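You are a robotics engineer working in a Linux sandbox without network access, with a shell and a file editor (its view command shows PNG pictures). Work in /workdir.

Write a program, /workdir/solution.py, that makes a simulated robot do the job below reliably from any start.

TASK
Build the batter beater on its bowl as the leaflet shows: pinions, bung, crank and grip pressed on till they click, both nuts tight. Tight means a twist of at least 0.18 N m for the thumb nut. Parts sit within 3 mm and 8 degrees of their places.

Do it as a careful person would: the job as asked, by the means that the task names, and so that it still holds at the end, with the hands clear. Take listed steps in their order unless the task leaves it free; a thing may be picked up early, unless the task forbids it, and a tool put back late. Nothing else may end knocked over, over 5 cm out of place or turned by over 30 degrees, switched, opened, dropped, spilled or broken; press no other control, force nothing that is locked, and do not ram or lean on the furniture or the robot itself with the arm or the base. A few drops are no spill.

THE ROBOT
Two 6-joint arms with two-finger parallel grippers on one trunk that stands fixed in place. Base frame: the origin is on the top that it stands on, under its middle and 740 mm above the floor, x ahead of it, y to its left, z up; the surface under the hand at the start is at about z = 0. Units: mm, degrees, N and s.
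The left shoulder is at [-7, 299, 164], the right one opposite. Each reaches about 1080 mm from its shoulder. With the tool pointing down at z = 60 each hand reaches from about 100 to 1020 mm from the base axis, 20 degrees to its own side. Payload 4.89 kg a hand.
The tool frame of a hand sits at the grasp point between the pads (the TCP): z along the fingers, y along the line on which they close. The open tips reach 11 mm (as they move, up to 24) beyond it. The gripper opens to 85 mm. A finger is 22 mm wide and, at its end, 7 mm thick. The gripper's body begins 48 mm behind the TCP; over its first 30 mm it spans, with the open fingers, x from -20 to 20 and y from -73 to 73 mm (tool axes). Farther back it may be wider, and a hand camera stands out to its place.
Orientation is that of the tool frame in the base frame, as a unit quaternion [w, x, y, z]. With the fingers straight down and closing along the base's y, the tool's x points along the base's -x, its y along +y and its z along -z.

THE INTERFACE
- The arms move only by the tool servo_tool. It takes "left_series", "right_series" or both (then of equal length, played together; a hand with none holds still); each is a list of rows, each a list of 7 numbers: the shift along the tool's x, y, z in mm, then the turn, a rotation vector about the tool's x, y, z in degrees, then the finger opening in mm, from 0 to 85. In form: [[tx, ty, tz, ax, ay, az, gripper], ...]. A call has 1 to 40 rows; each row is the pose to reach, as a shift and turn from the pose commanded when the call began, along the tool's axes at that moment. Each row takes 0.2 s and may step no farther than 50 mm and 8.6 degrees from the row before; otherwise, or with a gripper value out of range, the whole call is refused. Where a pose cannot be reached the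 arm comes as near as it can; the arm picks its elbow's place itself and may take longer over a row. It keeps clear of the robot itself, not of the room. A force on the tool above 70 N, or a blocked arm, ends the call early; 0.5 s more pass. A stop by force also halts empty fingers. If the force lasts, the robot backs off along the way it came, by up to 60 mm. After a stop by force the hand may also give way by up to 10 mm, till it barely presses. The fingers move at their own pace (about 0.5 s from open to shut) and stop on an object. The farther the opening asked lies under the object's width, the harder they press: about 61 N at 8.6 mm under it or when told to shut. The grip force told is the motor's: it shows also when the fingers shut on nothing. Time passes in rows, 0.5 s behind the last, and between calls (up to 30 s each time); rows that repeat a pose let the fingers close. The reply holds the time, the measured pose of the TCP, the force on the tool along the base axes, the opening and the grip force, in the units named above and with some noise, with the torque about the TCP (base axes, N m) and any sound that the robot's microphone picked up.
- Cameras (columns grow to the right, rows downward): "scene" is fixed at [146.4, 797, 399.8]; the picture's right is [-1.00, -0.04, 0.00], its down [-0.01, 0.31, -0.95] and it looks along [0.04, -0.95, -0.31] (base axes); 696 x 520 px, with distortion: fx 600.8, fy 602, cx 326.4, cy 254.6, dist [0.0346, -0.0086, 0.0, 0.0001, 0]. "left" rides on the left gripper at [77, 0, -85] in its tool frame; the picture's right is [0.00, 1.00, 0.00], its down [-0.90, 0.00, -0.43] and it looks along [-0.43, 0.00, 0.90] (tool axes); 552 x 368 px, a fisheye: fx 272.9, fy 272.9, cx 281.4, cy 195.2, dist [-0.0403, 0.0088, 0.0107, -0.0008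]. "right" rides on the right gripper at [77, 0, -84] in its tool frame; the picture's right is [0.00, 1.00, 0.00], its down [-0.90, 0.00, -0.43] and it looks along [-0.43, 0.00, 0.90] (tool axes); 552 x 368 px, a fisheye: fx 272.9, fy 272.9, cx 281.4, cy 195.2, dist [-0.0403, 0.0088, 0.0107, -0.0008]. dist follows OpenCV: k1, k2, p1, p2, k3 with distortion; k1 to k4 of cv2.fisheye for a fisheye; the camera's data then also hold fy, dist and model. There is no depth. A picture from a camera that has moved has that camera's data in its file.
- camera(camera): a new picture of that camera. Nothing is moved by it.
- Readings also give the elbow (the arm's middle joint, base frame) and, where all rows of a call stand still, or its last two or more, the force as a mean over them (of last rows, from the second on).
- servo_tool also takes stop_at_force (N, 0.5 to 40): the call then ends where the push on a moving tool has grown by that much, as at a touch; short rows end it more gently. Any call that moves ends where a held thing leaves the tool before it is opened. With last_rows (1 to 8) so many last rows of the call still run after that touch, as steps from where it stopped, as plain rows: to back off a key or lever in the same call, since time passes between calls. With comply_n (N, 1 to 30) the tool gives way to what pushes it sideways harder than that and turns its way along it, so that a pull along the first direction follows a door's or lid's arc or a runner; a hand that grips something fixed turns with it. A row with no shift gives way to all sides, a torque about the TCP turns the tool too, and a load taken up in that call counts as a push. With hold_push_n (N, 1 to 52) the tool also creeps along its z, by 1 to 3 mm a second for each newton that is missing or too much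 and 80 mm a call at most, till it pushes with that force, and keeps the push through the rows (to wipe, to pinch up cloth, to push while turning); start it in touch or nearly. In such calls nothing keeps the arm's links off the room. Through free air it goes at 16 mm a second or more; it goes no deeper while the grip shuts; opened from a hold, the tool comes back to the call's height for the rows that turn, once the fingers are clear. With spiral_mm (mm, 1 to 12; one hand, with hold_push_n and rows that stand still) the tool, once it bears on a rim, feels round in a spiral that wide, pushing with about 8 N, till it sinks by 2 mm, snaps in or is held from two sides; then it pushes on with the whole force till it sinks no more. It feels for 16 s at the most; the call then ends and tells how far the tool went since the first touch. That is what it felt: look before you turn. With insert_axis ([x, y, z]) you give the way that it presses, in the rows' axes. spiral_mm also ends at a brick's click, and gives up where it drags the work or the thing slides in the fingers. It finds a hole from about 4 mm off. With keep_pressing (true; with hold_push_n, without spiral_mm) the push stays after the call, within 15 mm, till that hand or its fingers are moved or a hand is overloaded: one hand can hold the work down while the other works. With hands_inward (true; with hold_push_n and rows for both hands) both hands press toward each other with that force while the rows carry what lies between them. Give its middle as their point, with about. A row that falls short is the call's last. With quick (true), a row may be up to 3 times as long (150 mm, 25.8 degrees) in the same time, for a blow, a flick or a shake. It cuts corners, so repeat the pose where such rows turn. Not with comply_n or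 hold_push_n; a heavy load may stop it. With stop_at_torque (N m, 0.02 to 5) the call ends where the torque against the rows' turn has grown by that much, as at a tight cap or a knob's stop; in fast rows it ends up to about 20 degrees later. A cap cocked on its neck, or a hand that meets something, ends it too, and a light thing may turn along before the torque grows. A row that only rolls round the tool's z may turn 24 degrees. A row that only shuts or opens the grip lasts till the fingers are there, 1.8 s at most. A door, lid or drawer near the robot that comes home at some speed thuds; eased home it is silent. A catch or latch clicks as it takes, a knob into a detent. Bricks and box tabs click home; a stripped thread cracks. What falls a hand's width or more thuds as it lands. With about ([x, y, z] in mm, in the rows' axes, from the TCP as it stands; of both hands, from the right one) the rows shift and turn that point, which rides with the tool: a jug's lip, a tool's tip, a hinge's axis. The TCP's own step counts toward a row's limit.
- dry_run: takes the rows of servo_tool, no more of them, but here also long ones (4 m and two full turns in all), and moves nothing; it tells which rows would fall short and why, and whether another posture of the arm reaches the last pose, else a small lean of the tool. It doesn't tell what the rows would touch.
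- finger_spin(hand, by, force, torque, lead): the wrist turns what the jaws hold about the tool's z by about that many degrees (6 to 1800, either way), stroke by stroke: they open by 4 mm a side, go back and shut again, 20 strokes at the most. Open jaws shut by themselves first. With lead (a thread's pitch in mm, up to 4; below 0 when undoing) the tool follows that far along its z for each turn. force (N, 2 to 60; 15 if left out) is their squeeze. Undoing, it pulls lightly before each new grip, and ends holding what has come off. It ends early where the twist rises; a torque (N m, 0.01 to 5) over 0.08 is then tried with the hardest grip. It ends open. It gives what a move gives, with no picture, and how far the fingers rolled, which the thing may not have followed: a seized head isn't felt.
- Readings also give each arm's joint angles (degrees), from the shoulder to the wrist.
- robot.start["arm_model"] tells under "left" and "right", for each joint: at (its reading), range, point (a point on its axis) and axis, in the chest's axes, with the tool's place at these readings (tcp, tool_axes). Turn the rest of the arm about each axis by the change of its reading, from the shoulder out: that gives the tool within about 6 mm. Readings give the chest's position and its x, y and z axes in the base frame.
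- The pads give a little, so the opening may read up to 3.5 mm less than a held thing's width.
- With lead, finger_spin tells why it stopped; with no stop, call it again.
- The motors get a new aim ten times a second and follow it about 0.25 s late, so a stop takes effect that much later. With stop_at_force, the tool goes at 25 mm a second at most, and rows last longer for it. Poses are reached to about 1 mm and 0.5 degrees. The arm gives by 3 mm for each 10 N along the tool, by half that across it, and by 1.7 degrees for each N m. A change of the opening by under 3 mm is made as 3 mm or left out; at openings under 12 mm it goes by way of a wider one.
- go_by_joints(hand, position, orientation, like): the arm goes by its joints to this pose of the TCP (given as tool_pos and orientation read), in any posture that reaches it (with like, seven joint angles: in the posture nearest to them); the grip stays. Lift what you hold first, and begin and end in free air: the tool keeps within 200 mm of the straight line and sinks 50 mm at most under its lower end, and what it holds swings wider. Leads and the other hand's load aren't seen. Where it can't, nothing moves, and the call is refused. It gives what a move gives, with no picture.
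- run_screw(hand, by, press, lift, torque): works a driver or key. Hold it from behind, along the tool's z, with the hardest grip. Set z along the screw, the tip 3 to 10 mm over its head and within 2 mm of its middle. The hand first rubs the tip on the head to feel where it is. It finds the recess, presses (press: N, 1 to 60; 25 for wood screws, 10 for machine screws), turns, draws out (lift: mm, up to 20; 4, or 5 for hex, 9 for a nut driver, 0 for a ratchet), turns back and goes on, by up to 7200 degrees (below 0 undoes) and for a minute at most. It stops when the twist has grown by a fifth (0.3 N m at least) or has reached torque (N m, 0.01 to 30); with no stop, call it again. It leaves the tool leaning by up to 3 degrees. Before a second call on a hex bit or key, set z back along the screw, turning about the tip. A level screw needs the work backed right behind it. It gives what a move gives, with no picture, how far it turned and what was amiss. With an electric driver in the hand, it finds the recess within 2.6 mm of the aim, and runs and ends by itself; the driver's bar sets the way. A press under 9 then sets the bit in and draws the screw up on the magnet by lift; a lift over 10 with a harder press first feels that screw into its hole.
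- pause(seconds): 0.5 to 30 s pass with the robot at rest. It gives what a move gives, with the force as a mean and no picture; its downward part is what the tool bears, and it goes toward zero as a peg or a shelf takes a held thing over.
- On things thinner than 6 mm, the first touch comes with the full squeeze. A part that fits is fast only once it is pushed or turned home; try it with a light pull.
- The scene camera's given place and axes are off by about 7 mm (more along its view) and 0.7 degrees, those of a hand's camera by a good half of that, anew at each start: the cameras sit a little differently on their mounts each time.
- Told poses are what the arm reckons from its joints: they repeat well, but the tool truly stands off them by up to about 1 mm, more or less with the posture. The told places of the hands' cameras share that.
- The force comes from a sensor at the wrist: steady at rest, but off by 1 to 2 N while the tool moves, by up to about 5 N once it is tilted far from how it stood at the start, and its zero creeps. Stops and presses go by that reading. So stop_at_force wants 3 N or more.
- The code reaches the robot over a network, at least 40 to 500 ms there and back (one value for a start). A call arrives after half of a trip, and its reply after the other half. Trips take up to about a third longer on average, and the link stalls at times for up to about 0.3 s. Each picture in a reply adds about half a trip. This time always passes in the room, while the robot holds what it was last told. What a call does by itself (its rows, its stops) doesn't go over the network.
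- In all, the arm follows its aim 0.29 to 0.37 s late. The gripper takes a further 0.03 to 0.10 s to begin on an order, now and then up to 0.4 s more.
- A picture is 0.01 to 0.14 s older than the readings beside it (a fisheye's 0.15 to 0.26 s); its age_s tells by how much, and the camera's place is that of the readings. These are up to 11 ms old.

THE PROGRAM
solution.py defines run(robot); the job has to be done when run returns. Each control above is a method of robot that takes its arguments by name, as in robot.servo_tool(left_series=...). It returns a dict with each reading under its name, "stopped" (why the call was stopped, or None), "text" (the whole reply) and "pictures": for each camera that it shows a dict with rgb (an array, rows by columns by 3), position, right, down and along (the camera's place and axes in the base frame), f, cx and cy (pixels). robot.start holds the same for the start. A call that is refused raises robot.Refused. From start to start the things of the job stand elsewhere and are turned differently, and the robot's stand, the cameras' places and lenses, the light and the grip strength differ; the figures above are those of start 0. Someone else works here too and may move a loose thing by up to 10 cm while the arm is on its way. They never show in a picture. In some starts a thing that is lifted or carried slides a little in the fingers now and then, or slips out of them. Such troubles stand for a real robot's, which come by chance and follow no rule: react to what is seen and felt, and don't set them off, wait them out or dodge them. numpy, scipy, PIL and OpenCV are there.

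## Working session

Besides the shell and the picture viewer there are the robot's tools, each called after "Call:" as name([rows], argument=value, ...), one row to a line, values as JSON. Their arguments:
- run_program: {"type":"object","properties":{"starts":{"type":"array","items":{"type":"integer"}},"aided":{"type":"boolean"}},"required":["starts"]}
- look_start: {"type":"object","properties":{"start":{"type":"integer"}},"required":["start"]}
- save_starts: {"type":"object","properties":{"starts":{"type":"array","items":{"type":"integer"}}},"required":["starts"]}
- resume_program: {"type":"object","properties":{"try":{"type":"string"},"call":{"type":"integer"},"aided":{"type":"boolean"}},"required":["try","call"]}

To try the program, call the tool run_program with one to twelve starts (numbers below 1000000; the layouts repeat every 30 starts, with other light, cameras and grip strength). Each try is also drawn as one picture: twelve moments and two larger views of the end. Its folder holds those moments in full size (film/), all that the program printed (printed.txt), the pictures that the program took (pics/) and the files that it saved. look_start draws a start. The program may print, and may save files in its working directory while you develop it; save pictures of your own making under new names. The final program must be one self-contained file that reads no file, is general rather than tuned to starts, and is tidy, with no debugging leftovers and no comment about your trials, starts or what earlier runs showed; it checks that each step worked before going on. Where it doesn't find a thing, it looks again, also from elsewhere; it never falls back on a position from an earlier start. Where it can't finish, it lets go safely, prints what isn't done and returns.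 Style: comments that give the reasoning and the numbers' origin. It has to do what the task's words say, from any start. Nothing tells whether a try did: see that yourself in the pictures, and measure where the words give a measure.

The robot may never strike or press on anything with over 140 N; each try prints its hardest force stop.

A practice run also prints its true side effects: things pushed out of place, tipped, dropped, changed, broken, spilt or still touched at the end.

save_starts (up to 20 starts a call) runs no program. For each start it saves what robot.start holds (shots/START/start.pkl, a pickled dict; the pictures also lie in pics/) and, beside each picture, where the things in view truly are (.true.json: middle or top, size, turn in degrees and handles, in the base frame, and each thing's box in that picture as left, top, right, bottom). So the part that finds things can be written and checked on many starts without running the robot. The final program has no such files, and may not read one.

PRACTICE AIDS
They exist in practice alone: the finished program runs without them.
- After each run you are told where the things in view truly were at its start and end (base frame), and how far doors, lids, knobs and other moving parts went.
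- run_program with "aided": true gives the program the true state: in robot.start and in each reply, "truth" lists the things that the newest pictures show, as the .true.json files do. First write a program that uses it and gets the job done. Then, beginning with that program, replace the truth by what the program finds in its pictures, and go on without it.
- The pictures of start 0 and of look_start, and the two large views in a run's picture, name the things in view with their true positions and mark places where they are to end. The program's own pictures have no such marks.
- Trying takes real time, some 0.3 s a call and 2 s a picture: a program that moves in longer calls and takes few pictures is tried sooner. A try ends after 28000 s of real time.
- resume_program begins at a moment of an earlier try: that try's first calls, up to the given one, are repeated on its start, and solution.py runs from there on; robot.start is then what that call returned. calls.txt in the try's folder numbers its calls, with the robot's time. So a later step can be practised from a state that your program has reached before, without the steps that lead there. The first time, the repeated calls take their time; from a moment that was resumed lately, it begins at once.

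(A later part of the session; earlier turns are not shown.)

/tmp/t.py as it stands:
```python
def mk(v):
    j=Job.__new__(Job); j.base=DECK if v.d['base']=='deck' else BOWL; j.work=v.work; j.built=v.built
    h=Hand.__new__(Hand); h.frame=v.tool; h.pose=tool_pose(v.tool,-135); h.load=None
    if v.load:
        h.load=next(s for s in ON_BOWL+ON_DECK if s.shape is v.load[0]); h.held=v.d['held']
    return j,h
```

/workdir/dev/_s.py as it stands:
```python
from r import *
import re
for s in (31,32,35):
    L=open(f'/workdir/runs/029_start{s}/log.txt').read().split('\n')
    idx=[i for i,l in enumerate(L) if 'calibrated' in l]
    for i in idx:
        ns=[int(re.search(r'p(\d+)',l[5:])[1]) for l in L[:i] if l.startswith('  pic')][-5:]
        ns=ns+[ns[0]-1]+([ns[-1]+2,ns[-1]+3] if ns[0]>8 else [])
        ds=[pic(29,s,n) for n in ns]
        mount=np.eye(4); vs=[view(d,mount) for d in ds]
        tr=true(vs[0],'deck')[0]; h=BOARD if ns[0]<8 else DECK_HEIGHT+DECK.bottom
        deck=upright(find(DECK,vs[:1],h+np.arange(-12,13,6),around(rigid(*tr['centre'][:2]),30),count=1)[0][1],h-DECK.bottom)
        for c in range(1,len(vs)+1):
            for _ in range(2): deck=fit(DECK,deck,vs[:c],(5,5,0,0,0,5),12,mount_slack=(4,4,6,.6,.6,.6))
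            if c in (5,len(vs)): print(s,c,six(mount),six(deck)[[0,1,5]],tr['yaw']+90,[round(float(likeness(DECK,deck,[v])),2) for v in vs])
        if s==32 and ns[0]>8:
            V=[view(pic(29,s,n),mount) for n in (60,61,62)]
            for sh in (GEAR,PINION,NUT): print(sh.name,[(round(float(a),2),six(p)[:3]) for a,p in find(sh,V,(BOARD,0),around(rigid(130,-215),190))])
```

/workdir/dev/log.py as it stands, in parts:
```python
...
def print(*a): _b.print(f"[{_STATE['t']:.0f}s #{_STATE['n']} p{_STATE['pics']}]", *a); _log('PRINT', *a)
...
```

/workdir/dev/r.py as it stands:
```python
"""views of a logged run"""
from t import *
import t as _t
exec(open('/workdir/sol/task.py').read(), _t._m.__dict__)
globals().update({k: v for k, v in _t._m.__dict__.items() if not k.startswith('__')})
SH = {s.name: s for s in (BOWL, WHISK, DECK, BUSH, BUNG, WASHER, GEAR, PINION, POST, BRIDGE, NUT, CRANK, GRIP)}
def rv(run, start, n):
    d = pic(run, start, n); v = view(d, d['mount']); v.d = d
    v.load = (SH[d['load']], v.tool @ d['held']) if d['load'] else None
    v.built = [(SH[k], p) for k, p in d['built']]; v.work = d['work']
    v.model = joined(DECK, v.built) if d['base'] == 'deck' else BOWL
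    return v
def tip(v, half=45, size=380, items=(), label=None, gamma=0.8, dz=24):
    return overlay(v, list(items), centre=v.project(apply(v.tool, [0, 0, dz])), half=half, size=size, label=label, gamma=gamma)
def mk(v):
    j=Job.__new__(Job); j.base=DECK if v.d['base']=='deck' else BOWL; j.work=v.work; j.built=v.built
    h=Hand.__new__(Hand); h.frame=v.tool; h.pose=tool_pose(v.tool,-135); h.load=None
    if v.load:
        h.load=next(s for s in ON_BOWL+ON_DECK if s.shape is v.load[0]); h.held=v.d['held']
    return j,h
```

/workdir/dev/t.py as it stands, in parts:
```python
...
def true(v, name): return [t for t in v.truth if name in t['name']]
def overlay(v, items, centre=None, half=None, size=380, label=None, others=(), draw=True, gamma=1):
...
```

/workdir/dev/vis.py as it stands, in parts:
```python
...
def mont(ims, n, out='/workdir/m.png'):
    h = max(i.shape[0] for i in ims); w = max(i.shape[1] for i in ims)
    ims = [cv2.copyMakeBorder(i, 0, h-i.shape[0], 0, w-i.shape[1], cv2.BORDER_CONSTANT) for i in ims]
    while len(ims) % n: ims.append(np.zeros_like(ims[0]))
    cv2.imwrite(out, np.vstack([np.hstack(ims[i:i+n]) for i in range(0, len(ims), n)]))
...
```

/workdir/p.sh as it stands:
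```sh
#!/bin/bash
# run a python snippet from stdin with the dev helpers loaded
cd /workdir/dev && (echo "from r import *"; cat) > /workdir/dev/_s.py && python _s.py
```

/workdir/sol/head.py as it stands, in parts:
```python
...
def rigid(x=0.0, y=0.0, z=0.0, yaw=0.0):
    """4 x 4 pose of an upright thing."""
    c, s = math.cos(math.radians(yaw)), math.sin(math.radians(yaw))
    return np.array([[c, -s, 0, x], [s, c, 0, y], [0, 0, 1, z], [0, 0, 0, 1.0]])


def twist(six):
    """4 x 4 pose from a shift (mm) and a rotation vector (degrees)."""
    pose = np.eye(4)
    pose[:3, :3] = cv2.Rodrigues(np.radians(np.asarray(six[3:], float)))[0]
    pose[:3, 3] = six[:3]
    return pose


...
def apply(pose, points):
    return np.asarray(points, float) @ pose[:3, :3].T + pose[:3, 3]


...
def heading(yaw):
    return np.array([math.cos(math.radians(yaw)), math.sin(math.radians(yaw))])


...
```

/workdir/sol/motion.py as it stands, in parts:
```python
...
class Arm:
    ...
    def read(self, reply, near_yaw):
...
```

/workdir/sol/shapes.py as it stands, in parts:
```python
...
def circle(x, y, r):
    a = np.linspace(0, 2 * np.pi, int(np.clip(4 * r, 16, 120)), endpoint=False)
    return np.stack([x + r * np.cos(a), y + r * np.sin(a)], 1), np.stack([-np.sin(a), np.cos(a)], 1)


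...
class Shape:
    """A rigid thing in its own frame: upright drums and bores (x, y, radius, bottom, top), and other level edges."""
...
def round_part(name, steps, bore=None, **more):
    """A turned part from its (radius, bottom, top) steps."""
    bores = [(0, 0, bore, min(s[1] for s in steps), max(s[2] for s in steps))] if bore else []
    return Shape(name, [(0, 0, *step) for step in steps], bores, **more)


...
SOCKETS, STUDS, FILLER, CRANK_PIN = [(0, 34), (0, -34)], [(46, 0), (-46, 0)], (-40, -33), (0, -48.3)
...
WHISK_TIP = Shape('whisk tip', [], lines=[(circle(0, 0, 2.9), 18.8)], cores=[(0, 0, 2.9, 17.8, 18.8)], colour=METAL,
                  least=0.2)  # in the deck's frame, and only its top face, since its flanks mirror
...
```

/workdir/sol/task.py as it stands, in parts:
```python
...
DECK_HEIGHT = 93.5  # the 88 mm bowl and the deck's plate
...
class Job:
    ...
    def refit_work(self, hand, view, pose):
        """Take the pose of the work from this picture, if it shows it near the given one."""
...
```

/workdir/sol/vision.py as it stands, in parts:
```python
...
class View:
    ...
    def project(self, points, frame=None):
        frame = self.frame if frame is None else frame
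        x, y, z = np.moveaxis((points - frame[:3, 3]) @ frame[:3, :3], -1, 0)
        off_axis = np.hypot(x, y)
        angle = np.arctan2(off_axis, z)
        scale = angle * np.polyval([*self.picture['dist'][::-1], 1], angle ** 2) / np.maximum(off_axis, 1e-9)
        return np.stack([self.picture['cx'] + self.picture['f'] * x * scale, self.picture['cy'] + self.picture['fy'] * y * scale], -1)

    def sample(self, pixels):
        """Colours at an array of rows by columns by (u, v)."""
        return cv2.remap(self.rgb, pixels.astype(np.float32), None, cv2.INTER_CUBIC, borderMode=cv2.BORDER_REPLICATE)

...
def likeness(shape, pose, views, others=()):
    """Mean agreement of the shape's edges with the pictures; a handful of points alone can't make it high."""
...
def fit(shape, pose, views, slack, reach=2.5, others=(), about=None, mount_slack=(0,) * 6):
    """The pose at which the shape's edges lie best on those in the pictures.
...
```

```bash
cd /workdir && awk '/==== bush/{c++} c==1' runs/029_start31/log.txt | grep -v '^  pic\|survey' | sed -e "s/'stop_at_force'/saf/; s/{'stopped in row[^}]*}//" | cut -c1-170 | head -75
```

```text
==== bush (0, 34) t=166 #95
-- take
  l 170s #96 [185.4, -249.9, 214.3, -90.2, -0.2, 0.1] err [0.4, 0.1, -0.7, -0.2, -0.2, 0.1] F [-0.6, 0.1, 0.4] Mz 0.01 gap 60.5 0.0 {'opening': 60}  
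  l 172s #98 [129.6, -304.8, 214.9, -90.2, -0.2, 0.1] err [-0.4, 0.2, -0.1, -0.2, -0.2, 0.1] F [0.0, 0.2, 0.4] Mz 0.02 gap 60.5 0.0 {'opening': 60}  
  l 174s #100 [85.2, -249.8, 214.6, -90.2, -0.2, 0.1] err [0.2, 0.2, -0.4, -0.2, -0.2, 0.1] F [0.1, -0.6, 0.1] Mz 0.01 gap 60.5 0.1 {'opening': 60}  
  dry left hand would fall short: row 4 (row 4: the arm would meet the robot's body; short by 59
  dry left hand would fall short: row 4 (row 4: the arm would meet the robot's body; short by 59
  dry left hand would fall short: row 5 (row 5: the arm would meet the robot's body; short by 59
  dry left hand would fall short: row 4 (row 4: the arm would meet the robot's body; short by 59
  dry left hand would fall short: row 7 (row 7: the arm would meet the robot's body; short by 59
  dry left hand would fall short: row 3, 4 (row 3: the arm would meet the robot's body; short by
  dry left hand would fall short: row 4 (row 4: the arm would meet the robot's body; short by 57
  dry every row is in reach
* grasp [-180.    5.]
  l 186s #110 [6.6, -163.6, 111.2, -179.8, 5.0, 0.2] err [-0.8, -0.3, -0.2, 0.2, 0.0, 0.2] F [-0.4, -0.2, 0.6] Mz 0.01 gap 35.3 0.1 {'opening': 35}  
  l 190s #112 [6.3, -163.2, 41.8, -179.8, 5.0, 0.2] err [-0.9, -0.3, 0.4, 0.2, 0.0, 0.2] F [-0.5, -0.3, 0.5] Mz 0.03 gap 35.3 0.1 {saf: 5}  
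  l 192s #114 [7.6, -163.9, 42.9, -179.8, 5.3, -0.2] err [-0.4, -0.5, 0.2, 0.2, 0.3, -0.2] F [-0.6, -0.4, 0.8] Mz 0.02 gap 20.2 58.4   
  l 194s #115 [7.6, -163.7, 67.3, -179.8, 5.3, -0.2] err [-0.4, -0.3, -0.4] F [-0.3, -0.3, -0.7] Mz 0.01 gap 20.2 59.2   
-- approach
  l 198s #116 [174.1, 9.8, 193.0, -88.4, 5.2, -0.2] err [0.1, -0.7, -0.1, -0.1, -0.1, 0.0] F [-0.7, 0.0, 0.1] Mz 0.01 gap 20.2 58.6   
* held [1.18, 0.35, -32.1, 5.24, -0.26, -90.0] like 0.78
* work True [174.41, -25.26, 93.69, 0.02, -0.07, 1.54] like 0.76 [([174.0, -26.0, 109.0], -88.0, 0)]
* peg [1.07 4.33] [0.33]
  l 202s #118 [175.4, 14.5, 150.1, -88.4, 5.2, -0.2] err [0.6, -0.3, 0.3, 0.0, -0.0, -0.0] F [-0.2, 0.0, 0.9] Mz 0.0 gap 20.2 59.1 {saf: 5}  
* held [1.18, 0.1, -31.95, 5.24, -0.26, -90.0] like 0.75
* work True [174.82, -25.53, 93.65, 0.02, -0.06, 1.49] like 0.79 [([174.0, -26.0, 109.0], -88.0, 0)]
-- insert
  l 203s #120 [175.4, 14.4, 147.7, -88.4, 5.2, -0.2] err [0.4, -0.1, 0.1, 0.1, -0.0, -0.0] F [-0.3, 0.0, 0.9] Mz 0.02 gap 20.2 58.3 {saf: 5}  
  l 204s #121 [175.4, 14.3, 147.6, -88.4, 5.1, -1.0] err [0.4, -0.2, 0.0, 0.0, 0.1, -0.1] F [-0.5, -0.2, 0.9] Mz 0.02 gap 20.2 58.4   
  lined [ 1.07 38.33] miss [-0.05 -0.18] z 22.0
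  l 205s #122 [175.4, 14.0, 145.2, -88.4, 5.1, -1.0] err [0.4, -0.5, 7.6] F [-0.4, 0.0, 1.7] Mz 0.02 gap 20.2 59.1 {saf: 4}  STOP
  l 206s #123 [174.6, 14.7, 147.2, -88.5, 5.2, -0.2] err [-0.1, -0.1, -0.0, -0.0, -0.0, -0.0] F [-0.3, -0.2, 0.6] Mz 0.0 gap 20.2 58.6 {saf: 5}  
  lined [ 0.76 38.61] miss [-0.13 -0.1 ] z 21.6
  l 208s #124 [174.7, 14.6, 145.2, -88.5, 5.2, -0.2] err [-0.0, -0.2, 7.6] F [0.0, -0.2, 1.3] Mz 0.0 gap 20.2 58.6 {saf: 4}  STOP
  l 209s #125 [175.3, 13.7, 147.2, -88.5, 5.2, -0.2] err [0.2, -0.3, 0.0, -0.0, -0.0, -0.0] F [-0.5, -0.1, 0.4] Mz 0.02 gap 20.2 58.4 {saf: 5}  
  l 210s #126 [175.4, 13.6, 147.2, -88.4, 4.8, -0.5] err [0.3, -0.4, 0.0, 0.0, -0.0, 0.1] F [-0.5, 0.1, 0.4] Mz 0.02 gap 20.2 58.9   
  lined [ 1.12 37.73] miss [ 0.15 -0.11] z 21.6
  l 211s #127 [175.6, 13.0, 145.1, -88.4, 4.8, -0.5] err [0.5, -1.0, 7.5] F [-0.5, -0.2, 1.3] Mz 0.01 gap 20.2 58.4 {saf: 4}  STOP
  l 212s #128 [175.5, 15.0, 146.8, -88.4, 5.2, -0.2] err [0.1, -0.1, -0.3, 0.1, -0.0, -0.0] F [-0.3, -0.3, 0.3] Mz 0.0 gap 20.2 59.0 {saf: 5}  
  lined [ 1.51 38.9 ] miss [ 0.03 -0.11] z 21.5
  l 213s #129 [175.9, 14.6, 145.1, -88.4, 5.2, -0.2] err [0.5, -0.5, 7.2] F [-0.4, -0.1, 1.3] Mz 0.01 gap 20.2 59.1 {saf: 4}  STOP
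  l 214s #130 [174.4, 14.9, 146.7, -88.4, 5.2, -0.2] err [0.2, 0.5, -0.4, 0.1, -0.0, -0.0] F [-0.4, -0.1, 0.3] Mz 0.02 gap 20.2 58.6 {saf: 5}  
  l 215s #131 [174.2, 14.1, 146.9, -88.3, 6.2, -0.7] err [0.0, -0.3, -0.2, 0.1, 0.0, -0.1] F [-0.3, -0.2, 0.4] Mz 0.0 gap 20.2 58.2   
  lined [ 0.24 38.18] miss [-0.26 -0.84] z 21.5
  l 217s #132 [174.6, 13.4, 145.1, -88.3, 6.2, -0.7] err [0.4, -1.0, 7.3] F [-0.2, 0.1, 1.4] Mz 0.0 gap 20.2 58.4 {saf: 4}  STOP
  l 218s #133 [176.3, 14.6, 146.8, -88.4, 5.2, -0.2] err [0.5, 0.5, -0.3, 0.1, -0.0, -0.0] F [0.0, -0.1, 0.3] Mz 0.02 gap 20.2 58.8 {saf: 5}  
  l 219s #134 [176.5, 14.2, 146.6, -88.5, 6.3, -1.1] err [0.7, 0.1, -0.5, -0.1, 0.1, -0.0] F [-0.2, -0.1, 0.2] Mz 0.01 gap 20.2 58.4   
  lined [ 1.86 37.82] miss [ 0.19 -0.48] z 21.5
  l 220s #135 [176.5, 13.6, 144.9, -88.5, 6.4, -1.3] err [0.7, -0.5, 6.8] F [-0.2, 0.0, 1.6] Mz 0.01 gap 20.2 58.6 {saf: 4}  STOP
  l 221s #136 [174.8, 15.5, 147.3, -88.4, 5.2, -0.2] err [0.1, -0.0, 0.3, 0.1, -0.0, -0.0] F [-0.4, -0.1, 0.5] Mz 0.01 gap 20.2 58.7 {saf: 5}  
  lined [ 0.8  39.32] miss [ 0.05 -0.01] z 21.4
  l 222s #137 [175.2, 15.0, 145.2, -88.4, 5.3, -0.3] err [0.5, -0.5, 8.0] F [-0.5, -0.3, 1.2] Mz 0.01 gap 20.2 58.7 {saf: 4}  STOP
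  l 223s #138 [175.1, 13.5, 147.1, -88.4, 5.3, -0.3] err [0.6, -0.0, -0.1, 0.1, 0.0, -0.1] F [-0.6, -0.1, 0.3] Mz 0.0 gap 20.2 59.0 {saf: 5}  
  l 224s #139 [175.3, 13.4, 147.0, -88.4, 5.3, -1.0] err [0.8, -0.1, -0.2, 0.0, 0.2, 0.1] F [-0.6, -0.2, 0.4] Mz 0.01 gap 20.2 58.6   
  lined [ 0.55 37.34] miss [ 0.33 -0.18] z 21.6
  l 226s #140 [175.0, 12.9, 145.1, -88.4, 5.3, -1.0] err [0.5, -0.6, 7.3] F [-0.5, -0.1, 1.6] Mz 0.03 gap 20.2 59.0 {saf: 4}  STOP
  l 227s #141 [176.0, 15.2, 147.0, -88.5, 5.3, -0.3] err [-0.1, 0.2, -0.1, -0.0, 0.0, -0.1] F [-0.5, -0.2, 0.4] Mz 0.01 gap 20.2 58.4 {saf: 5}  
  lined [ 2.18 38.73] miss [-0.19  0.2 ] z 21.5
  l 228s #142 [176.0, 14.7, 144.9, -88.5, 5.3, -0.3] err [-0.1, -0.3, 7.2] F [-0.3, -0.3, 1.4] Mz 0.02 gap 20.2 58.9 {saf: 4}  STOP
  l 229s #143 [174.5, 15.0, 147.0, -88.5, 5.3, -0.3] err [0.7, 0.0, 0.1, -0.0, 0.0, -0.1] F [-0.1, 0.0, 0.1] Mz 0.01 gap 20.2 58.0 {saf: 5}  
  l 230s #144 [174.0, 14.5, 146.9, -88.3, 5.1, -1.5] err [0.2, -0.5, 0.0, 0.1, -0.1, -0.2] F [-0.4, 0.0, 0.5] Mz 0.01 gap 20.2 58.0   
  lined [-0.1  38.81] miss [-0.56 -0.43] z 21.3
  l 231s #145 [174.4, 14.3, 145.0, -88.3, 5.1, -1.5] err [0.6, -0.7, 7.4] F [-0.4, -0.1, 2.0] Mz 0.01 gap 20.2 58.2 {saf: 4}  STOP
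  l 232s #146 [175.8, 13.1, 146.7, -88.5, 5.3, -0.3] err [0.2, -0.3, -0.3, -0.0, 0.0, -0.1] F [-0.1, -0.1, 0.1] Mz 0.01 gap 20.2 58.7 {saf: 5}  
  l 233s #147 [175.6, 12.4, 146.9, -88.4, 4.9, -0.6] err [-0.0, -1.0, -0.1, 0.1, 0.2, -0.2] F [-0.4, 0.1, 0.3] Mz 0.01 gap 20.2 58.7   
  lined [ 1.63 37.12] miss [-0.28 -0.79] z 21.4
  l 235s #148 [175.5, 13.0, 137.9, -88.4, 4.9, -0.5] err [-0.1, -0.2, 0.2] F [-0.6, -0.3, 0.9] Mz 0.03 gap 20.2 58.6 {saf: 4}  
  l 236s #149 [173.9, 9.7, 137.6, -88.5, 5.3, -0.3] err [-0.2, -0.5, -0.3, -0.0, 0.0, -0.1] F [-0.3, 0.2, 0.6] Mz 0.02 gap 20.2 58.6 {saf: 5}  
  l 237s #150 [173.9, 9.5, 137.6, -88.5, 4.3, 0.3] err [-0.2, -0.7, -0.3, 0.1, -0.0, 0.1] F [-0.1, 0.4, 0.8] Mz 0.01 gap 20.2 58.6   
  lined [ 0. 34.] miss [ 0.11 -0.18] z 12.3
  l 240s #151 [174.2, 9.5, 120.7, -88.5, 4.3, 0.3] err [0.1, -0.7, 3.3] F [-0.2, -0.4, 1.6] Mz 0.01 gap 20.2 58.6 {saf: 4}  STOP
* inserted bush height -4.9 seat -5.5
  l 241s #152 [173.7, 10.2, 135.4, -88.5, 4.4, 0.3] err [-0.4, 0.0, -0.3] F [-0.3, -0.4, 0.3] Mz 0.0 gap 28.4 0.0   
  l 243s #153 [174.9, -14.9, 195.4, -88.5, -0.0, -0.2] err [0.2, -0.1, -0.1, 0.0, -0.0, -0.2] F [-0.4, 0.2, 0.2] Mz 0.02 gap 28.4 0.1   
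* work True [174.86, -26.05, 93.52, 0.06, -0.07, 1.4] like 0.74 [([175.0, -26.0, 109.0], -88.0, 0)]
```

```bash
cd /workdir && awk '/==== bush/{c++} c==3' runs/029_start31/log.txt | grep 'pic\|^\*\|lined' | cut -c1-120 | head -40;  awk '/==== bush/{c++} c==1' runs/029_start31/log.txt | grep 'pic' | tr '\n' ' '
```

```text
  pic p042 #159
  pic p043 #161
  pic p044 #163
* survey post [121.5, -229.3, 10.0] 0 0.89 | thumb nut [5.2, -295.5, 10.0] 0 0.87 | post [121.6, -163.2, 10.0] 0 0.86 | 
* grasp [-90.  -0.]
  pic p045 #166
  pic p046 #168
  pic p047 #172
* held [0.28, 0.47, -31.28, -0.04, -0.06, -90.0] like 0.76
* work True [174.82, -25.99, 93.43, 0.0, -0.04, 1.47] like 0.77 [([175.0, -26.0, 109.0], -88.0, 0)]
* peg [-0.29  5.61] [0.31]
  pic p048 #174
* held [0.28, 0.5, -31.49, -0.04, -0.06, -90.0] like 0.74
* work True [174.75, -25.75, 94.01, -0.03, -0.05, 1.6] like 0.75 [([175.0, -26.0, 109.0], -88.0, 0)]
  lined [ -0.29 -28.39] miss [-0.43  0.19] z 22.0
  lined [ -0.6  -28.11] miss [ 0.18 -0.04] z 21.7
  lined [ -0.24 -28.98] miss [0.06 0.09] z 21.8
  lined [  0.15 -27.81] miss [ 0.02 -0.02] z 21.6
  lined [ -1.12 -28.54] miss [ 0.19 -0.02] z 21.9
  lined [  0.5  -28.89] miss [ 0.15 -0.09] z 21.6
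  lined [ -0.55 -27.4 ] miss [ 0.74 -1.2 ] z 21.7
  lined [ -0.8  -29.38] miss [0.06 0.29] z 21.8
  lined [  0.83 -27.98] miss [ 0.06 -0.15] z 21.9
  lined [ -1.45 -27.91] miss [0.14 0.14] z 21.7
  lined [  0.27 -29.59] miss [-0.02 -0.08] z 21.7
  lined [  0.13 -27.06] miss [-0.12 -0.14] z 21.8
  lined [ -1.55 -29.12] miss [-0.64 -0.45] z 21.6
  lined [  1.19 -28.72] miss [0.29 0.25] z 21.6
  lined [ -1.19 -27.1 ] miss [0.21 0.03] z 21.6
  lined [ -0.5 -30. ] miss [-0.51  0.77] z 21.5
  lined [  0. -34.] miss [ 0.04 -0.37] z 22.0
* inserted bush height -4.5 seat -5.5
  pic p049 #223
* work True [175.25, -25.76, 93.55, -0.05, -0.05, 1.49] like 0.80 [([175.0, -26.0, 109.0], -88.0, 0)]
* seat bush [0.02, -34.27, -5.71, -0.0, 0.0, -0.0] like 0.76 [([174.0, 7.0, 95.0], 1.0, 0), ([176.0, -61.0, 95.0], -89.0
* grasp [-90.  -0.]
  pic p050 #226
  pic p051 #228
  pic p052 #232
* held [0.66, 0.26, -32.03, 0.07, 0.0, -90.0] like 0.48
  pic p033 #97   pic p034 #99   pic p035 #101   pic p036 #111   pic p037 #113   pic p038 #117   pic p039 #119   pic p040 #154 
```

```bash
cd /workdir && ./p.sh <<'E'
ims=[]
for n,sock,lean in ((38,(0,34),(1.07,4.33)),(39,(0,34),(1.07,4.33)),(40,(0,-34),(0,0)),(47,(0,-34),(-.29,5.61)),(48,(0,-34),(-.29,5.61)),(32,(0,34),(0,0))):
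    v=rv(29,31,n); W=v.work if n>32 else rv(29,31,38).work
    if n==32: v.mount=rv(29,31,38).mount
    P=W@rigid(*sock)@rigid(*lean)
    c=v.project(apply(P,[0,0,12]))
    print(n,[ (t['centre'],t['tilt']) for t in true(v,'whisk head')])
    ims.append(overlay(v,[(WHISK_TIP,P)],centre=c,half=32,size=400,label=str(n),gamma=0.8))
mont(ims,3)
E
```

```text
38 [([174.0, 7.0, 59.0], 0), ([176.0, -60.0, 59.0], 0)]
39 [([174.0, 7.0, 59.0], 0), ([176.0, -60.0, 59.0], 0)]
40 [([174.0, 7.0, 59.0], 0), ([176.0, -60.0, 59.0], 0)]
47 [([174.0, 7.0, 59.0], 0), ([176.0, -60.0, 59.0], 0)]
48 [([174.0, 7.0, 59.0], 0), ([176.0, -60.0, 59.0], 0)]
32 [([174.0, 7.0, 59.0], 0), ([176.0, -60.0, 59.0], 0)]
```

View /workdir/m.png

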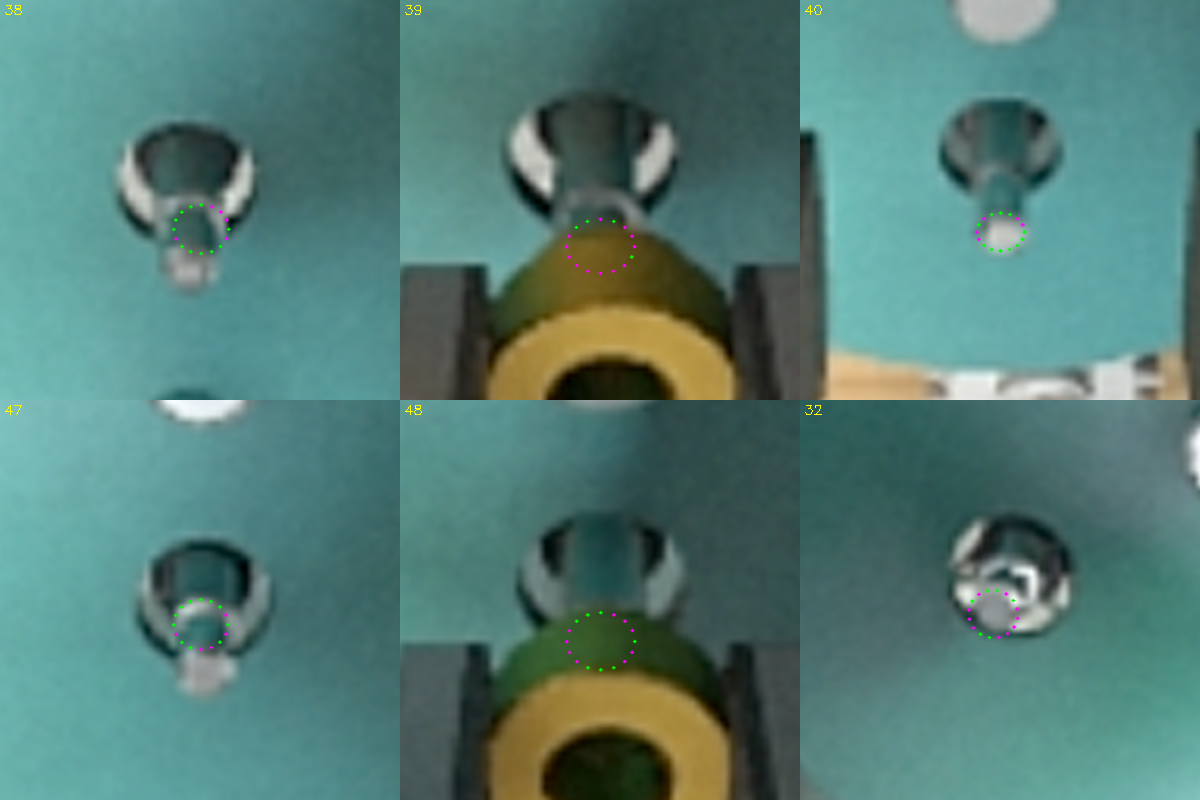

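```bash
cd /workdir && ls runs | tail -22 | tr '\n' ' '; cat > dev/tips.py <<'E'
from r import *
import glob,re
def cases():
    out=[]
    for d in sorted(glob.glob('/workdir/runs/02[4-9]_start*')+glob.glob('/workdir/runs/03*_start*')):
        run,s=int(d.split('/')[-1][:3]),int(d.split('start')[1])
        try: L=open(d+'/log.txt').read().split('\n')
        except: continue
        step=None; last=None; k=0
        for l in L:
            if l.startswith('===='): step=l; k=0
            m=re.match(r'  pic p(\d+)',l)
            if m: last=int(m[1])
            if l.startswith('* peg') and step and step.split()[1] in ('bush','pinion','deck'):
                name=step.split()[1]
                sock=SOCKETS[k%2] if name=='deck' else eval(step[step.index('('):step.index(')')+1]); k+=1
                out.append((run,s,last,name,sock,l[6:]))
    return out
E
./p.sh <<'E'
from tips import *
C=cases(); print(len(C))
for c in C:
    v=rv(*c[:3]); print(c, [t['tilt'] for t in true(v,'whisk head')])
E
```

```text
020_start9 021_start16 022_start16 023_start16 024_start16 025_start16 026_start14 026_start16 026_start4 026_start9 027_start4 028_start31 028_start32 028_start33 028_start35 028_start36 028_start37 028_start38 028_start40 029_start31 029_start32 029_start35 49
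(26, 14, 22, 'deck', (0, 34), '[-1.14  4.68] [0.42]') [3, 0]
(26, 14, 22, 'deck', (0, -34), '[ 0.15 -1.22] [0.45]') [3, 0]
(26, 14, 42, 'bush', (0, 34), '[0.33 5.29] [0.3]') [3, 0]
(26, 14, 47, 'bush', (0, -34), '[ 0.7  -0.18] [0.35]') [0, 0]
(26, 14, 67, 'pinion', (0, 34), '[-0.23 -0.25] [0.36]') [0, 0]
(26, 14, 72, 'pinion', (0, -34), '[0.99 0.09] [0.38]') [0, 0]
(26, 16, 22, 'deck', (0, 34), '[-0.36 -0.2 ] [0.34]') [0, 0]
(26, 16, 22, 'deck', (0, -34), '[-0.82  0.64] [0.36]') [0, 0]
(26, 16, 38, 'bush', (0, 34), '[3.6  0.89] [0.41]') [0, 3]
(26, 16, 43, 'bush', (0, -34), '[ 0.6  -1.57] [0.37]') [2, 3]
(26, 16, 63, 'pinion', (0, 34), '[-0.67  0.32] [0.32]') [2, 2]
(26, 16, 68, 'pinion', (0, -34), '[ 0.09 -0.11] [0.25]') [2, 2]
(26, 16, 70, 'pinion', (0, -34), '[ 0.12 -0.8 ] [0.38]') [2, 2]
(26, 16, 72, 'pinion', (0, -34), '[ 0.12 -0.63] [0.32]') [1, 2]
(26, 16, 74, 'pinion', (0, -34), '[ 0.06 -0.57] [0.35]') [2, 2]
(26, 4, 22, 'deck', (0, 34), '[-0.57 -0.88] [0.34]') [0, 0]
(26, 4, 22, 'deck', (0, -34), '[ 0.   -1.35] [0.42]') [0, 0]
(26, 4, 38, 'bush', (0, 34), '[-0.52 -0.64] [0.49]') [0, 0]
(26, 4, 43, 'bush', (0, -34), '[0.79 0.51] [0.47]') [0, 0]
(26, 4, 63, 'pinion', (0, 34), '[0.1  0.25] [0.42]') [0, 0]
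(26, 4, 68, 'pinion', (0, -34), '[-0.31  0.38] [0.4]') [0, 0]
(26, 9, 20, 'deck', (0, 34), '[-0.58 -0.4 ] [0.45]') [0, 0]
(26, 9, 20, 'deck', (0, -34), '[-0.05  0.66] [0.43]') [0, 0]
(26, 9, 36, 'bush', (0, 34), '[-1.26  0.11] [0.43]') [0, 0]
(26, 9, 41, 'bush', (0, -34), '[-0.87  0.43] [0.45]') [0, 0]
(26, 9, 61, 'pinion', (0, 34), '[-1.28  0.8 ] [0.39]') [0, 0]
(26, 9, 66, 'pinion', (0, -34), '[ 0.54 -0.7 ] [0.43]') [1, 0]
(29, 31, 21, 'deck', (0, 34), '[ 3.82 -1.77] [0.39]') [0, 0]
(29, 31, 21, 'deck', (0, -34), '[0.2  0.87] [0.36]') [0, 0]
(29, 31, 38, 'bush', (0, 34), '[1.07 4.33] [0.33]') [0, 0]
(29, 31, 47, 'bush', (0, -34), '[-0.29  5.61] [0.31]') [0, 0]
(29, 31, 67, 'pinion', (0, 34), '[-0.15  0.57] [0.45]') [0, 0]
(29, 31, 72, 'pinion', (0, -34), '[0.17 0.14] [0.38]') [0, 1]
(29, 32, 22, 'deck', (0, 34), '[-0.24 -0.38] [0.34]') [0, 0]
(29, 32, 22, 'deck', (0, -34), '[ 0.32 -0.86] [0.45]') [0, 0]
(29, 32, 39, 'bush', (0, 34), '[0.44 0.  ] [0.45]') [0, 0]
(29, 32, 47, 'bush', (0, -34), '[ 0.98 -0.98] [0.45]') [0, 0]
(29, 35, 29, 'deck', (0, 34), '[-4.6  -1.22] [0.45]') [2, 0]
(29, 35, 29, 'deck', (0, -34), '[-0.75  0.53] [0.45]') [2, 0]
(29, 35, 36, 'deck', (0, 34), '[-4.93 -0.27] [0.47]') [2, 0]
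(29, 35, 36, 'deck', (0, -34), '[ 0.04 -0.89] [0.45]') [2, 0]
(29, 35, 40, 'deck', (0, 34), '[-4.74 -1.13] [0.42]') [2, 0]
(29, 35, 40, 'deck', (0, -34), '[ 0.1  -1.22] [0.39]') [2, 0]
(29, 35, 44, 'deck', (0, 34), '[-4.44 -1.31] [0.43]') [2, 0]
(29, 35, 44, 'deck', (0, -34), '[-0.09 -1.2 ] [0.43]') [2, 0]
(29, 35, 48, 'deck', (0, 34), '[ 1.31 -1.64] [0.41]') [2, 0]
(29, 35, 48, 'deck', (0, -34), '[-0.11 -1.18] [0.4]') [2, 0]
(29, 35, 52, 'deck', (0, 34), '[-4.92 -0.93] [0.43]') [2, 0]
(29, 35, 52, 'deck', (0, -34), '[ 0.16 -1.18] [0.31]') [2, 0]
```

```bash
cd /workdir && cat >> dev/tips.py <<'E'
TOP=round_part('whisk top',[(3.9,91,97.5),(2.9,97.5,107.8)])
def leaning(foot,xy): return foot@twist([0,0,0,-math.degrees(xy[1]/107.8),math.degrees(xy[0]/107.8),0])
def sat(v,P,r):
    pts=apply(P,[(*(r*heading(a)),107.8) for a in range(0,360,30)])
    c=v.sample(v.project(pts)[None])[0]; return ((c.max(1)-c.min(1))/(c.max(1)+10)), c
def scores(v,foot,others):
    out=[]
    for x in np.arange(-6,6.1,.6):
        for y in np.arange(-6,6.1,.6):
            if math.hypot(x,y)>6.2: continue
            P=leaning(foot,(x,y)); a,c=sat(v,P,1.6)
            out.append((x,y,likeness(TOP,P,[v],others),a.mean(),c.mean(1).std()/(c.mean()+10),sat(v,P,4)[0].mean()))
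    return np.array(out)
def setup(c):
    v=rv(*c[:3]); W=v.work
    foot=W@rigid(*c[4],4.5-(DECK_HEIGHT if c[3]!='deck' else 0))
    return v,foot,[v.load] if v.load else []
E
./p.sh <<'E'
from tips import *
import pickle
C=[c for c in cases() if c[3]!='deck']; S=[]; ims=[]
for c in C:
    v,foot,oth=setup(c); s=scores(v,foot,oth); S.append(s)
    a=s[s[:,2].argmax()]; b=s[(s[:,2]-s[:,3]-s[:,4]).argmax()]
    print(c[:4],c[5],a[:3],b)
    ims.append(overlay(v,[(TOP,leaning(foot,b[:2]))],centre=v.project(apply(foot,[0,0,103])),half=22,size=200,label=f'{c[1]} {c[2]}',gamma=0.8,others=oth))
pickle.dump(S,open('/tmp/S.pkl','wb'))
mont(ims,7)
E
```

```text
(26, 14, 42, 'bush') [0.33 5.29] [0.3] [-0.    6.    0.28] [1.2  5.4  0.27 0.03 0.22 0.29]
(26, 14, 47, 'bush') [ 0.7  -0.18] [0.35] [-0.6   6.    0.35] [ 0.6  -0.    0.23  0.04  0.07  0.37]
(26, 14, 67, 'pinion') [-0.23 -0.25] [0.36] [ 0.6  -0.6   0.45] [ 0.6  -0.6   0.45  0.07  0.07  0.51]
(26, 14, 72, 'pinion') [0.99 0.09] [0.38] [ 0.6  -1.8   0.46] [-0.   -1.2   0.39  0.06  0.03  0.51]
(26, 16, 38, 'bush') [3.6  0.89] [0.41] [3.6  0.6  0.36] [3.   0.6  0.33 0.08 0.03 0.32]
(26, 16, 43, 'bush') [ 0.6  -1.57] [0.37] [-0.6   4.8   0.39] [ 0.6  -1.8   0.25  0.1   0.03  0.36]
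(26, 16, 63, 'pinion') [-0.67  0.32] [0.32] [-0.   -0.6   0.38] [-0.   -0.6   0.38  0.25  0.04  0.56]
(26, 16, 68, 'pinion') [ 0.09 -0.11] [0.25] [ 1.2  -0.6   0.48] [ 1.2  -0.6   0.48  0.21  0.03  0.54]
(26, 16, 70, 'pinion') [ 0.12 -0.8 ] [0.38] [-0.6  -2.4   0.48] [-0.6  -2.4   0.48  0.22  0.06  0.55]
(26, 16, 72, 'pinion') [ 0.12 -0.63] [0.32] [-0.   -4.2   0.42] [-0.   -3.6   0.4   0.22  0.04  0.56]
(26, 16, 74, 'pinion') [ 0.06 -0.57] [0.35] [ 0.6  -1.8   0.35] [-0.6  -1.2   0.33  0.19  0.06  0.57]
(26, 4, 38, 'bush') [-0.52 -0.64] [0.49] [-0.   -0.6   0.42] [-0.   -0.6   0.42  0.04  0.03  0.35]
(26, 4, 43, 'bush') [0.79 0.51] [0.47] [ 0.6  -4.8   0.38] [ 0.6  -0.    0.38  0.05  0.04  0.3 ]
(26, 4, 63, 'pinion') [0.1  0.25] [0.42] [-0.   -2.4   0.39] [-0.6   0.6   0.35  0.14  0.17  0.51]
(26, 4, 68, 'pinion') [-0.31  0.38] [0.4] [-0.   -0.    0.29] [ 0.6  -0.6   0.29  0.16  0.07  0.53]
(26, 9, 36, 'bush') [-1.26  0.11] [0.43] [-0.6  -1.2   0.27] [-1.2  -0.6   0.23  0.05  0.02  0.33]
(26, 9, 41, 'bush') [-0.87  0.43] [0.45] [-0.  -0.6  0.3] [-0.   -0.    0.28  0.06  0.08  0.31]
(26, 9, 61, 'pinion') [-1.28  0.8 ] [0.39] [-0.   -1.2   0.42] [-0.6  -0.6   0.37  0.08  0.03  0.46]
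(26, 9, 66, 'pinion') [ 0.54 -0.7 ] [0.43] [ 1.2  -1.2   0.46] [ 1.2  -1.2   0.46  0.09  0.09  0.45]
(29, 31, 38, 'bush') [1.07 4.33] [0.33] [-0.   -1.8   0.29] [-0.   -0.6   0.29  0.07  0.09  0.42]
(29, 31, 47, 'bush') [-0.29  5.61] [0.31] [-0.   6.   0.4] [ 0.6  -0.    0.28  0.06  0.06  0.39]
(29, 31, 67, 'pinion') [-0.15  0.57] [0.45] [-0.   -0.6   0.39] [-0.   -0.6   0.39  0.07  0.05  0.47]
(29, 31, 72, 'pinion') [0.17 0.14] [0.38] [-0.   -0.    0.38] [-0.   -0.    0.38  0.04  0.06  0.48]
(29, 32, 39, 'bush') [0.44 0.  ] [0.45] [-3.    5.4   0.29] [-3.   -0.6   0.26  0.09  0.03  0.3 ]
(29, 32, 47, 'bush') [ 0.98 -0.98] [0.45] [1.2  6.   0.25] [ 3.   -0.6   0.24  0.11  0.07  0.37]
```

View /workdir/m.png

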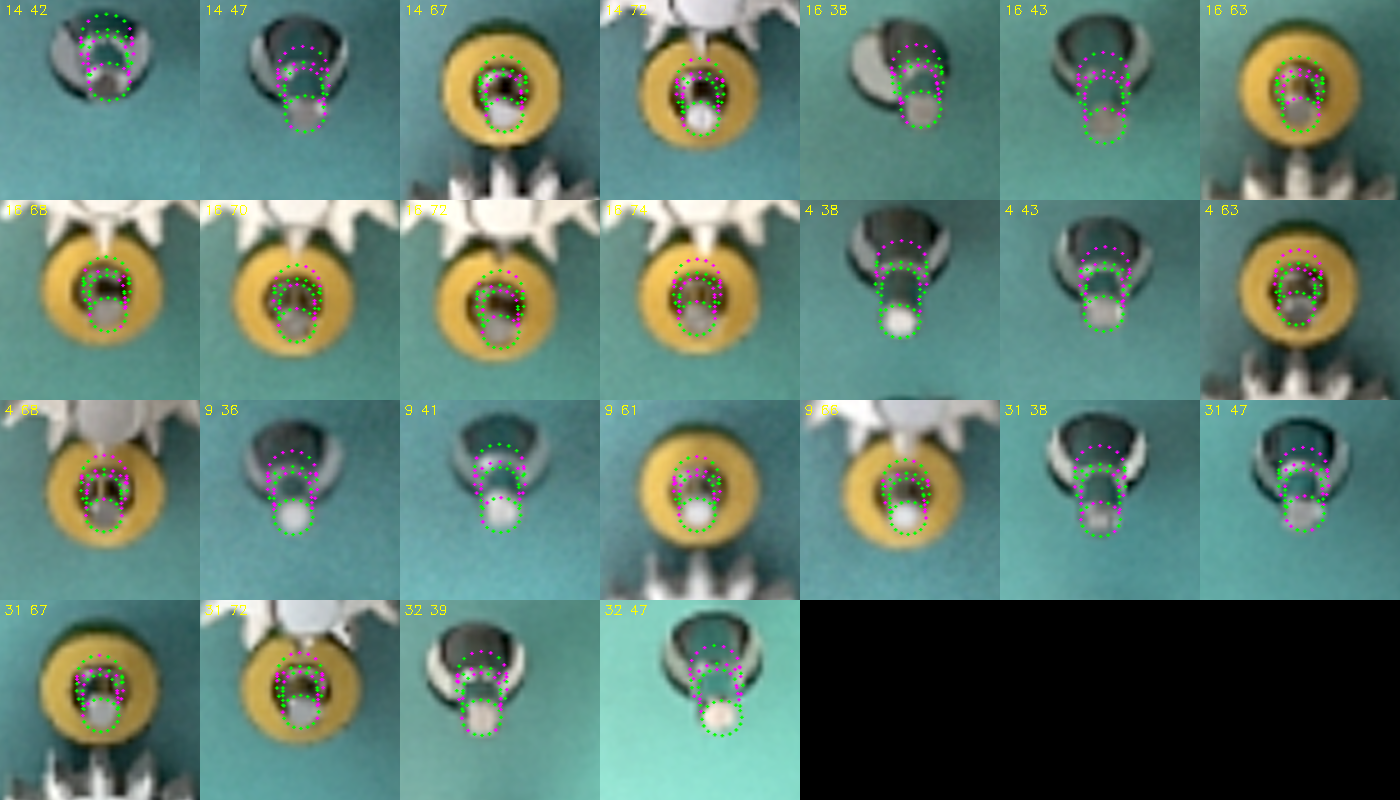

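```bash
cd /workdir && ./p.sh <<'E'
from tips import *
import pickle
C=cases(); ims=[]
def lean(v,pose,oth,k):
    def merit(xy):
        tip=pose@rigid(*xy)
        face=v.sample(v.project(apply(tip,[(*(1.6*heading(a)),WHISK_TIP.top) for a in range(0,360,30)]))[None])
        return likeness(WHISK_TIP,tip,[v],oth)-k*face.std()/(face.mean()+10)
    xy=max((0.33*math.sqrt(i)*heading(137.5*i) for i in range(350)),key=merit)
    P=fit(WHISK_TIP,pose@rigid(*xy),[v],(0.5,0.5,0,0,0,0),1.5,oth)
    return (np.linalg.inv(pose)@P)[:2,3], merit(xy)
for c in C:
    if c[0]==29 and c[1]==35 and c[2]>40: continue
    v,foot,oth=setup(c); j,h=mk(v); j.refit_work(h,v,v.work)
    pose=j.work@rigid(*c[4],DECK_HEIGHT*(c[3]=='deck'))
    R=[lean(v,pose,oth,k) for k in (1,2,3)]
    if max(np.linalg.norm(R[1][0]-r[0]) for r in R)>0.5 or np.linalg.norm(R[1][0]-np.array(c[5][1:c[5].index(']')].split(),float))>0.7: print(c,R)
    ims.append(overlay(v,[(WHISK_TIP,pose@rigid(*R[1][0]))],centre=v.project(apply(pose,[0,0,14])),half=20,size=140,label=f'{c[1]} {c[2]}',gamma=0.8,others=oth))
mont(ims,9)
E
```

```text
(26, 14, 22, 'deck', (0, 34), '[-1.14  4.68] [0.42]') [(array([-0.55,  5.69]), np.float32(0.45413092)), (array([-0.55,  5.69]), np.float32(0.41146433)), (array([-0.55,  5.69]), np.float32(0.36879775))]
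(26, 14, 72, 'pinion', (0, -34), '[0.99 0.09] [0.38]') [(array([-0.58, -0.46]), np.float32(0.3953515)), (array([-0.58, -0.46]), np.float32(0.35194397)), (array([-0.58, -0.46]), np.float32(0.3085364))]
(26, 16, 22, 'deck', (0, 34), '[-0.36 -0.2 ] [0.34]') [(array([0.69, 0.7 ]), np.float32(0.4549765)), (array([0.69, 0.7 ]), np.float32(0.403471)), (array([0.69, 0.7 ]), np.float32(0.35196546))]
(26, 4, 22, 'deck', (0, 34), '[-0.57 -0.88] [0.34]') [(array([-0.62, -0.48]), np.float32(0.4190573)), (array([ 0.46, -0.04]), np.float32(0.3793785)), (array([ 0.46, -0.04]), np.float32(0.3462978))]
(26, 4, 22, 'deck', (0, -34), '[ 0.   -1.35] [0.42]') [(array([0.07, 0.17]), np.float32(0.53364354)), (array([0.07, 0.17]), np.float32(0.5172057)), (array([0.07, 0.17]), np.float32(0.50076795))]
(26, 4, 38, 'bush', (0, 34), '[-0.52 -0.64] [0.49]') [(array([ 1.2 , -0.02]), np.float32(0.46968824)), (array([ 1.2 , -0.02]), np.float32(0.41696522)), (array([ 1.2 , -0.02]), np.float32(0.3642422))]
(26, 9, 20, 'deck', (0, -34), '[-0.05  0.66] [0.43]') [(array([ 0.84, -1.04]), np.float32(0.49486023)), (array([ 0.84, -1.04]), np.float32(0.4346929)), (array([ 0.84, -1.04]), np.float32(0.37452552))]
(26, 9, 36, 'bush', (0, 34), '[-1.26  0.11] [0.43]') [(array([-0.3 , -0.81]), np.float32(0.47925836)), (array([-0.3 , -0.81]), np.float32(0.41120338)), (array([-0.3 , -0.81]), np.float32(0.34314844))]
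(26, 9, 61, 'pinion', (0, 34), '[-1.28  0.8 ] [0.39]') [(array([-0.94, -0.23]), np.float32(0.43882465)), (array([-0.94, -0.23]), np.float32(0.38370565)), (array([-0.94, -0.23]), np.float32(0.32858664))]
(26, 9, 66, 'pinion', (0, -34), '[ 0.54 -0.7 ] [0.43]') [(array([ 0.06, -0.7 ]), np.float32(0.408327)), (array([-0.31, -0.38]), np.float32(0.36011162)), (array([-0.31, -0.38]), np.float32(0.31652588))]
(29, 31, 21, 'deck', (0, 34), '[ 3.82 -1.77] [0.39]') [(array([-0.62, -0.59]), np.float32(0.29379544)), (array([-0.42, -0.62]), np.float32(0.2572888)), (array([0.19, 0.52]), np.float32(0.23869784))]
(29, 31, 38, 'bush', (0, 34), '[1.07 4.33] [0.33]') [(array([-0.34,  0.16]), np.float32(0.21699835)), (array([ 0.16, -0.56]), np.float32(0.1282677)), (array([ 0.16, -0.56]), np.float32(0.056798726))]
(29, 31, 47, 'bush', (0, -34), '[-0.29  5.61] [0.31]') [(array([0.32, 0.06]), np.float32(0.26284593)), (array([0.32, 0.06]), np.float32(0.19465534)), (array([0.13, 0.01]), np.float32(0.13814323))]
(29, 35, 29, 'deck', (0, -34), '[-0.75  0.53] [0.45]') [(array([0.1 , 0.55]), np.float32(0.5235024)), (array([0.1 , 0.55]), np.float32(0.49383804)), (array([0.1 , 0.55]), np.float32(0.4641737))]
(29, 35, 36, 'deck', (0, 34), '[-4.93 -0.27] [0.47]') [(array([1.33, 1.25]), np.float32(0.51037073)), (array([1.33, 1.25]), np.float32(0.4613907)), (array([1.33, 1.25]), np.float32(0.41241068))]
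(29, 35, 36, 'deck', (0, -34), '[ 0.04 -0.89] [0.45]') [(array([5.38, 0.61]), np.float32(0.49189055)), (array([5.38, 0.61]), np.float32(0.43469596)), (array([5.38, 0.61]), np.float32(0.37750137))]
(29, 35, 40, 'deck', (0, 34), '[-4.74 -1.13] [0.42]') [(array([0.68, 1.58]), np.float32(0.43048346)), (array([0.68, 1.58]), np.float32(0.38946456)), (array([0.68, 1.58]), np.float32(0.34844568))]
(29, 35, 40, 'deck', (0, -34), '[ 0.1  -1.22] [0.39]') [(array([5.05, 0.41]), np.float32(0.4104323)), (array([5.21, 2.15]), np.float32(0.3217715)), (array([5.21, 2.15]), np.float32(0.27447578))]
```

View /workdir/m.png

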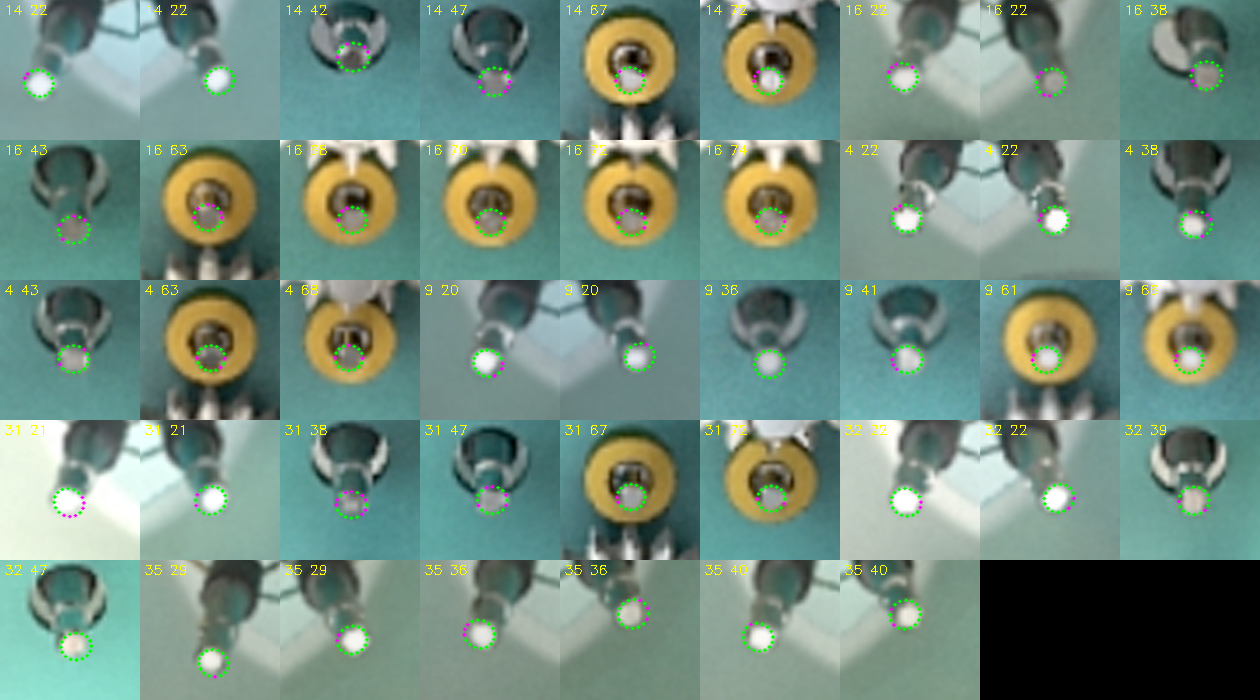

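```bash
cd /workdir && ./p.sh <<'E'
from tips import *
C=[c for c in cases() if not (c[0]==29 and c[1]==35)]
def lean(T,v,pose,oth,k=2):
    def merit(xy):
        tip=pose@rigid(*xy)
        face=v.sample(v.project(apply(tip,[(*(1.6*heading(a)),T.top) for a in range(0,360,30)]))[None])
        return likeness(T,tip,[v],oth)-k*face.std()/(face.mean()+10)
    xy=max((0.33*math.sqrt(i)*heading(137.5*i) for i in range(350)),key=merit)
    P=fit(T,pose@rigid(*xy),[v],(0.5,0.5,0,0,0,0),1.5,oth)
    return [*(np.linalg.inv(pose)@P)[:2,3], merit(xy)]
out=[]
for c in C:
    v,foot,oth=setup(c); j,h=mk(v); j.refit_work(h,v,v.work)
    pose=j.work@rigid(*c[4],DECK_HEIGHT*(c[3]=='deck'))
    out.append([lean(Shape('t',[],lines=[(circle(0,0,r),18.8)],cores=[(0,0,r,17.8,18.8)]),v,pose,oth) for r in (2.1,2.3,2.5,2.7,2.9)])
out=np.array(out); print(out[:,:,2].mean(0), out[:,:,2].min(0)); print(out[:,2,:].T.round(1))
E
```

```text
[0.33 0.33 0.33 0.31 0.3 ] [-0.02 -0.05 -0.13 -0.22 -0.16]
[[-0.8  0.4  0.2  0.1  0.2  0.1  0.3 -0.7  3.1  0.7 -1.   0.6 -0.3  0.6  0.1  0.1 -0.   0.9  0.8 -0.3 -0.2 -0.1  0.7 -0.7 -0.4 -0.3  0.2  0.   0.3 -0.7 -0.5  0.2  0.4  0.1  0.4  0.6  0.5]
 [ 5.2 -0.4  3.7 -0.4  0.5 -0.3  0.3 -0.   0.8 -1.5  0.4 -0.3 -0.7 -1.  -0.4 -0.2 -0.5 -0.4  0.4  0.5  0.6  0.1 -0.7 -0.   0.4  0.5 -0.1 -0.2  0.1  0.2 -0.3  0.7  0.5  0.1 -0.2  0.  -0.8]
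 [ 0.4  0.5 -0.1  0.1  0.2  0.5  0.4  0.5  0.4  0.2  0.   0.2  0.2  0.1  0.1  0.5  0.5  0.4  0.3  0.   0.2  0.5  0.4  0.4  0.4  0.4  0.4  0.5  0.5  0.2  0.2  0.4  0.3  0.5  0.5  0.3  0.4]]
```

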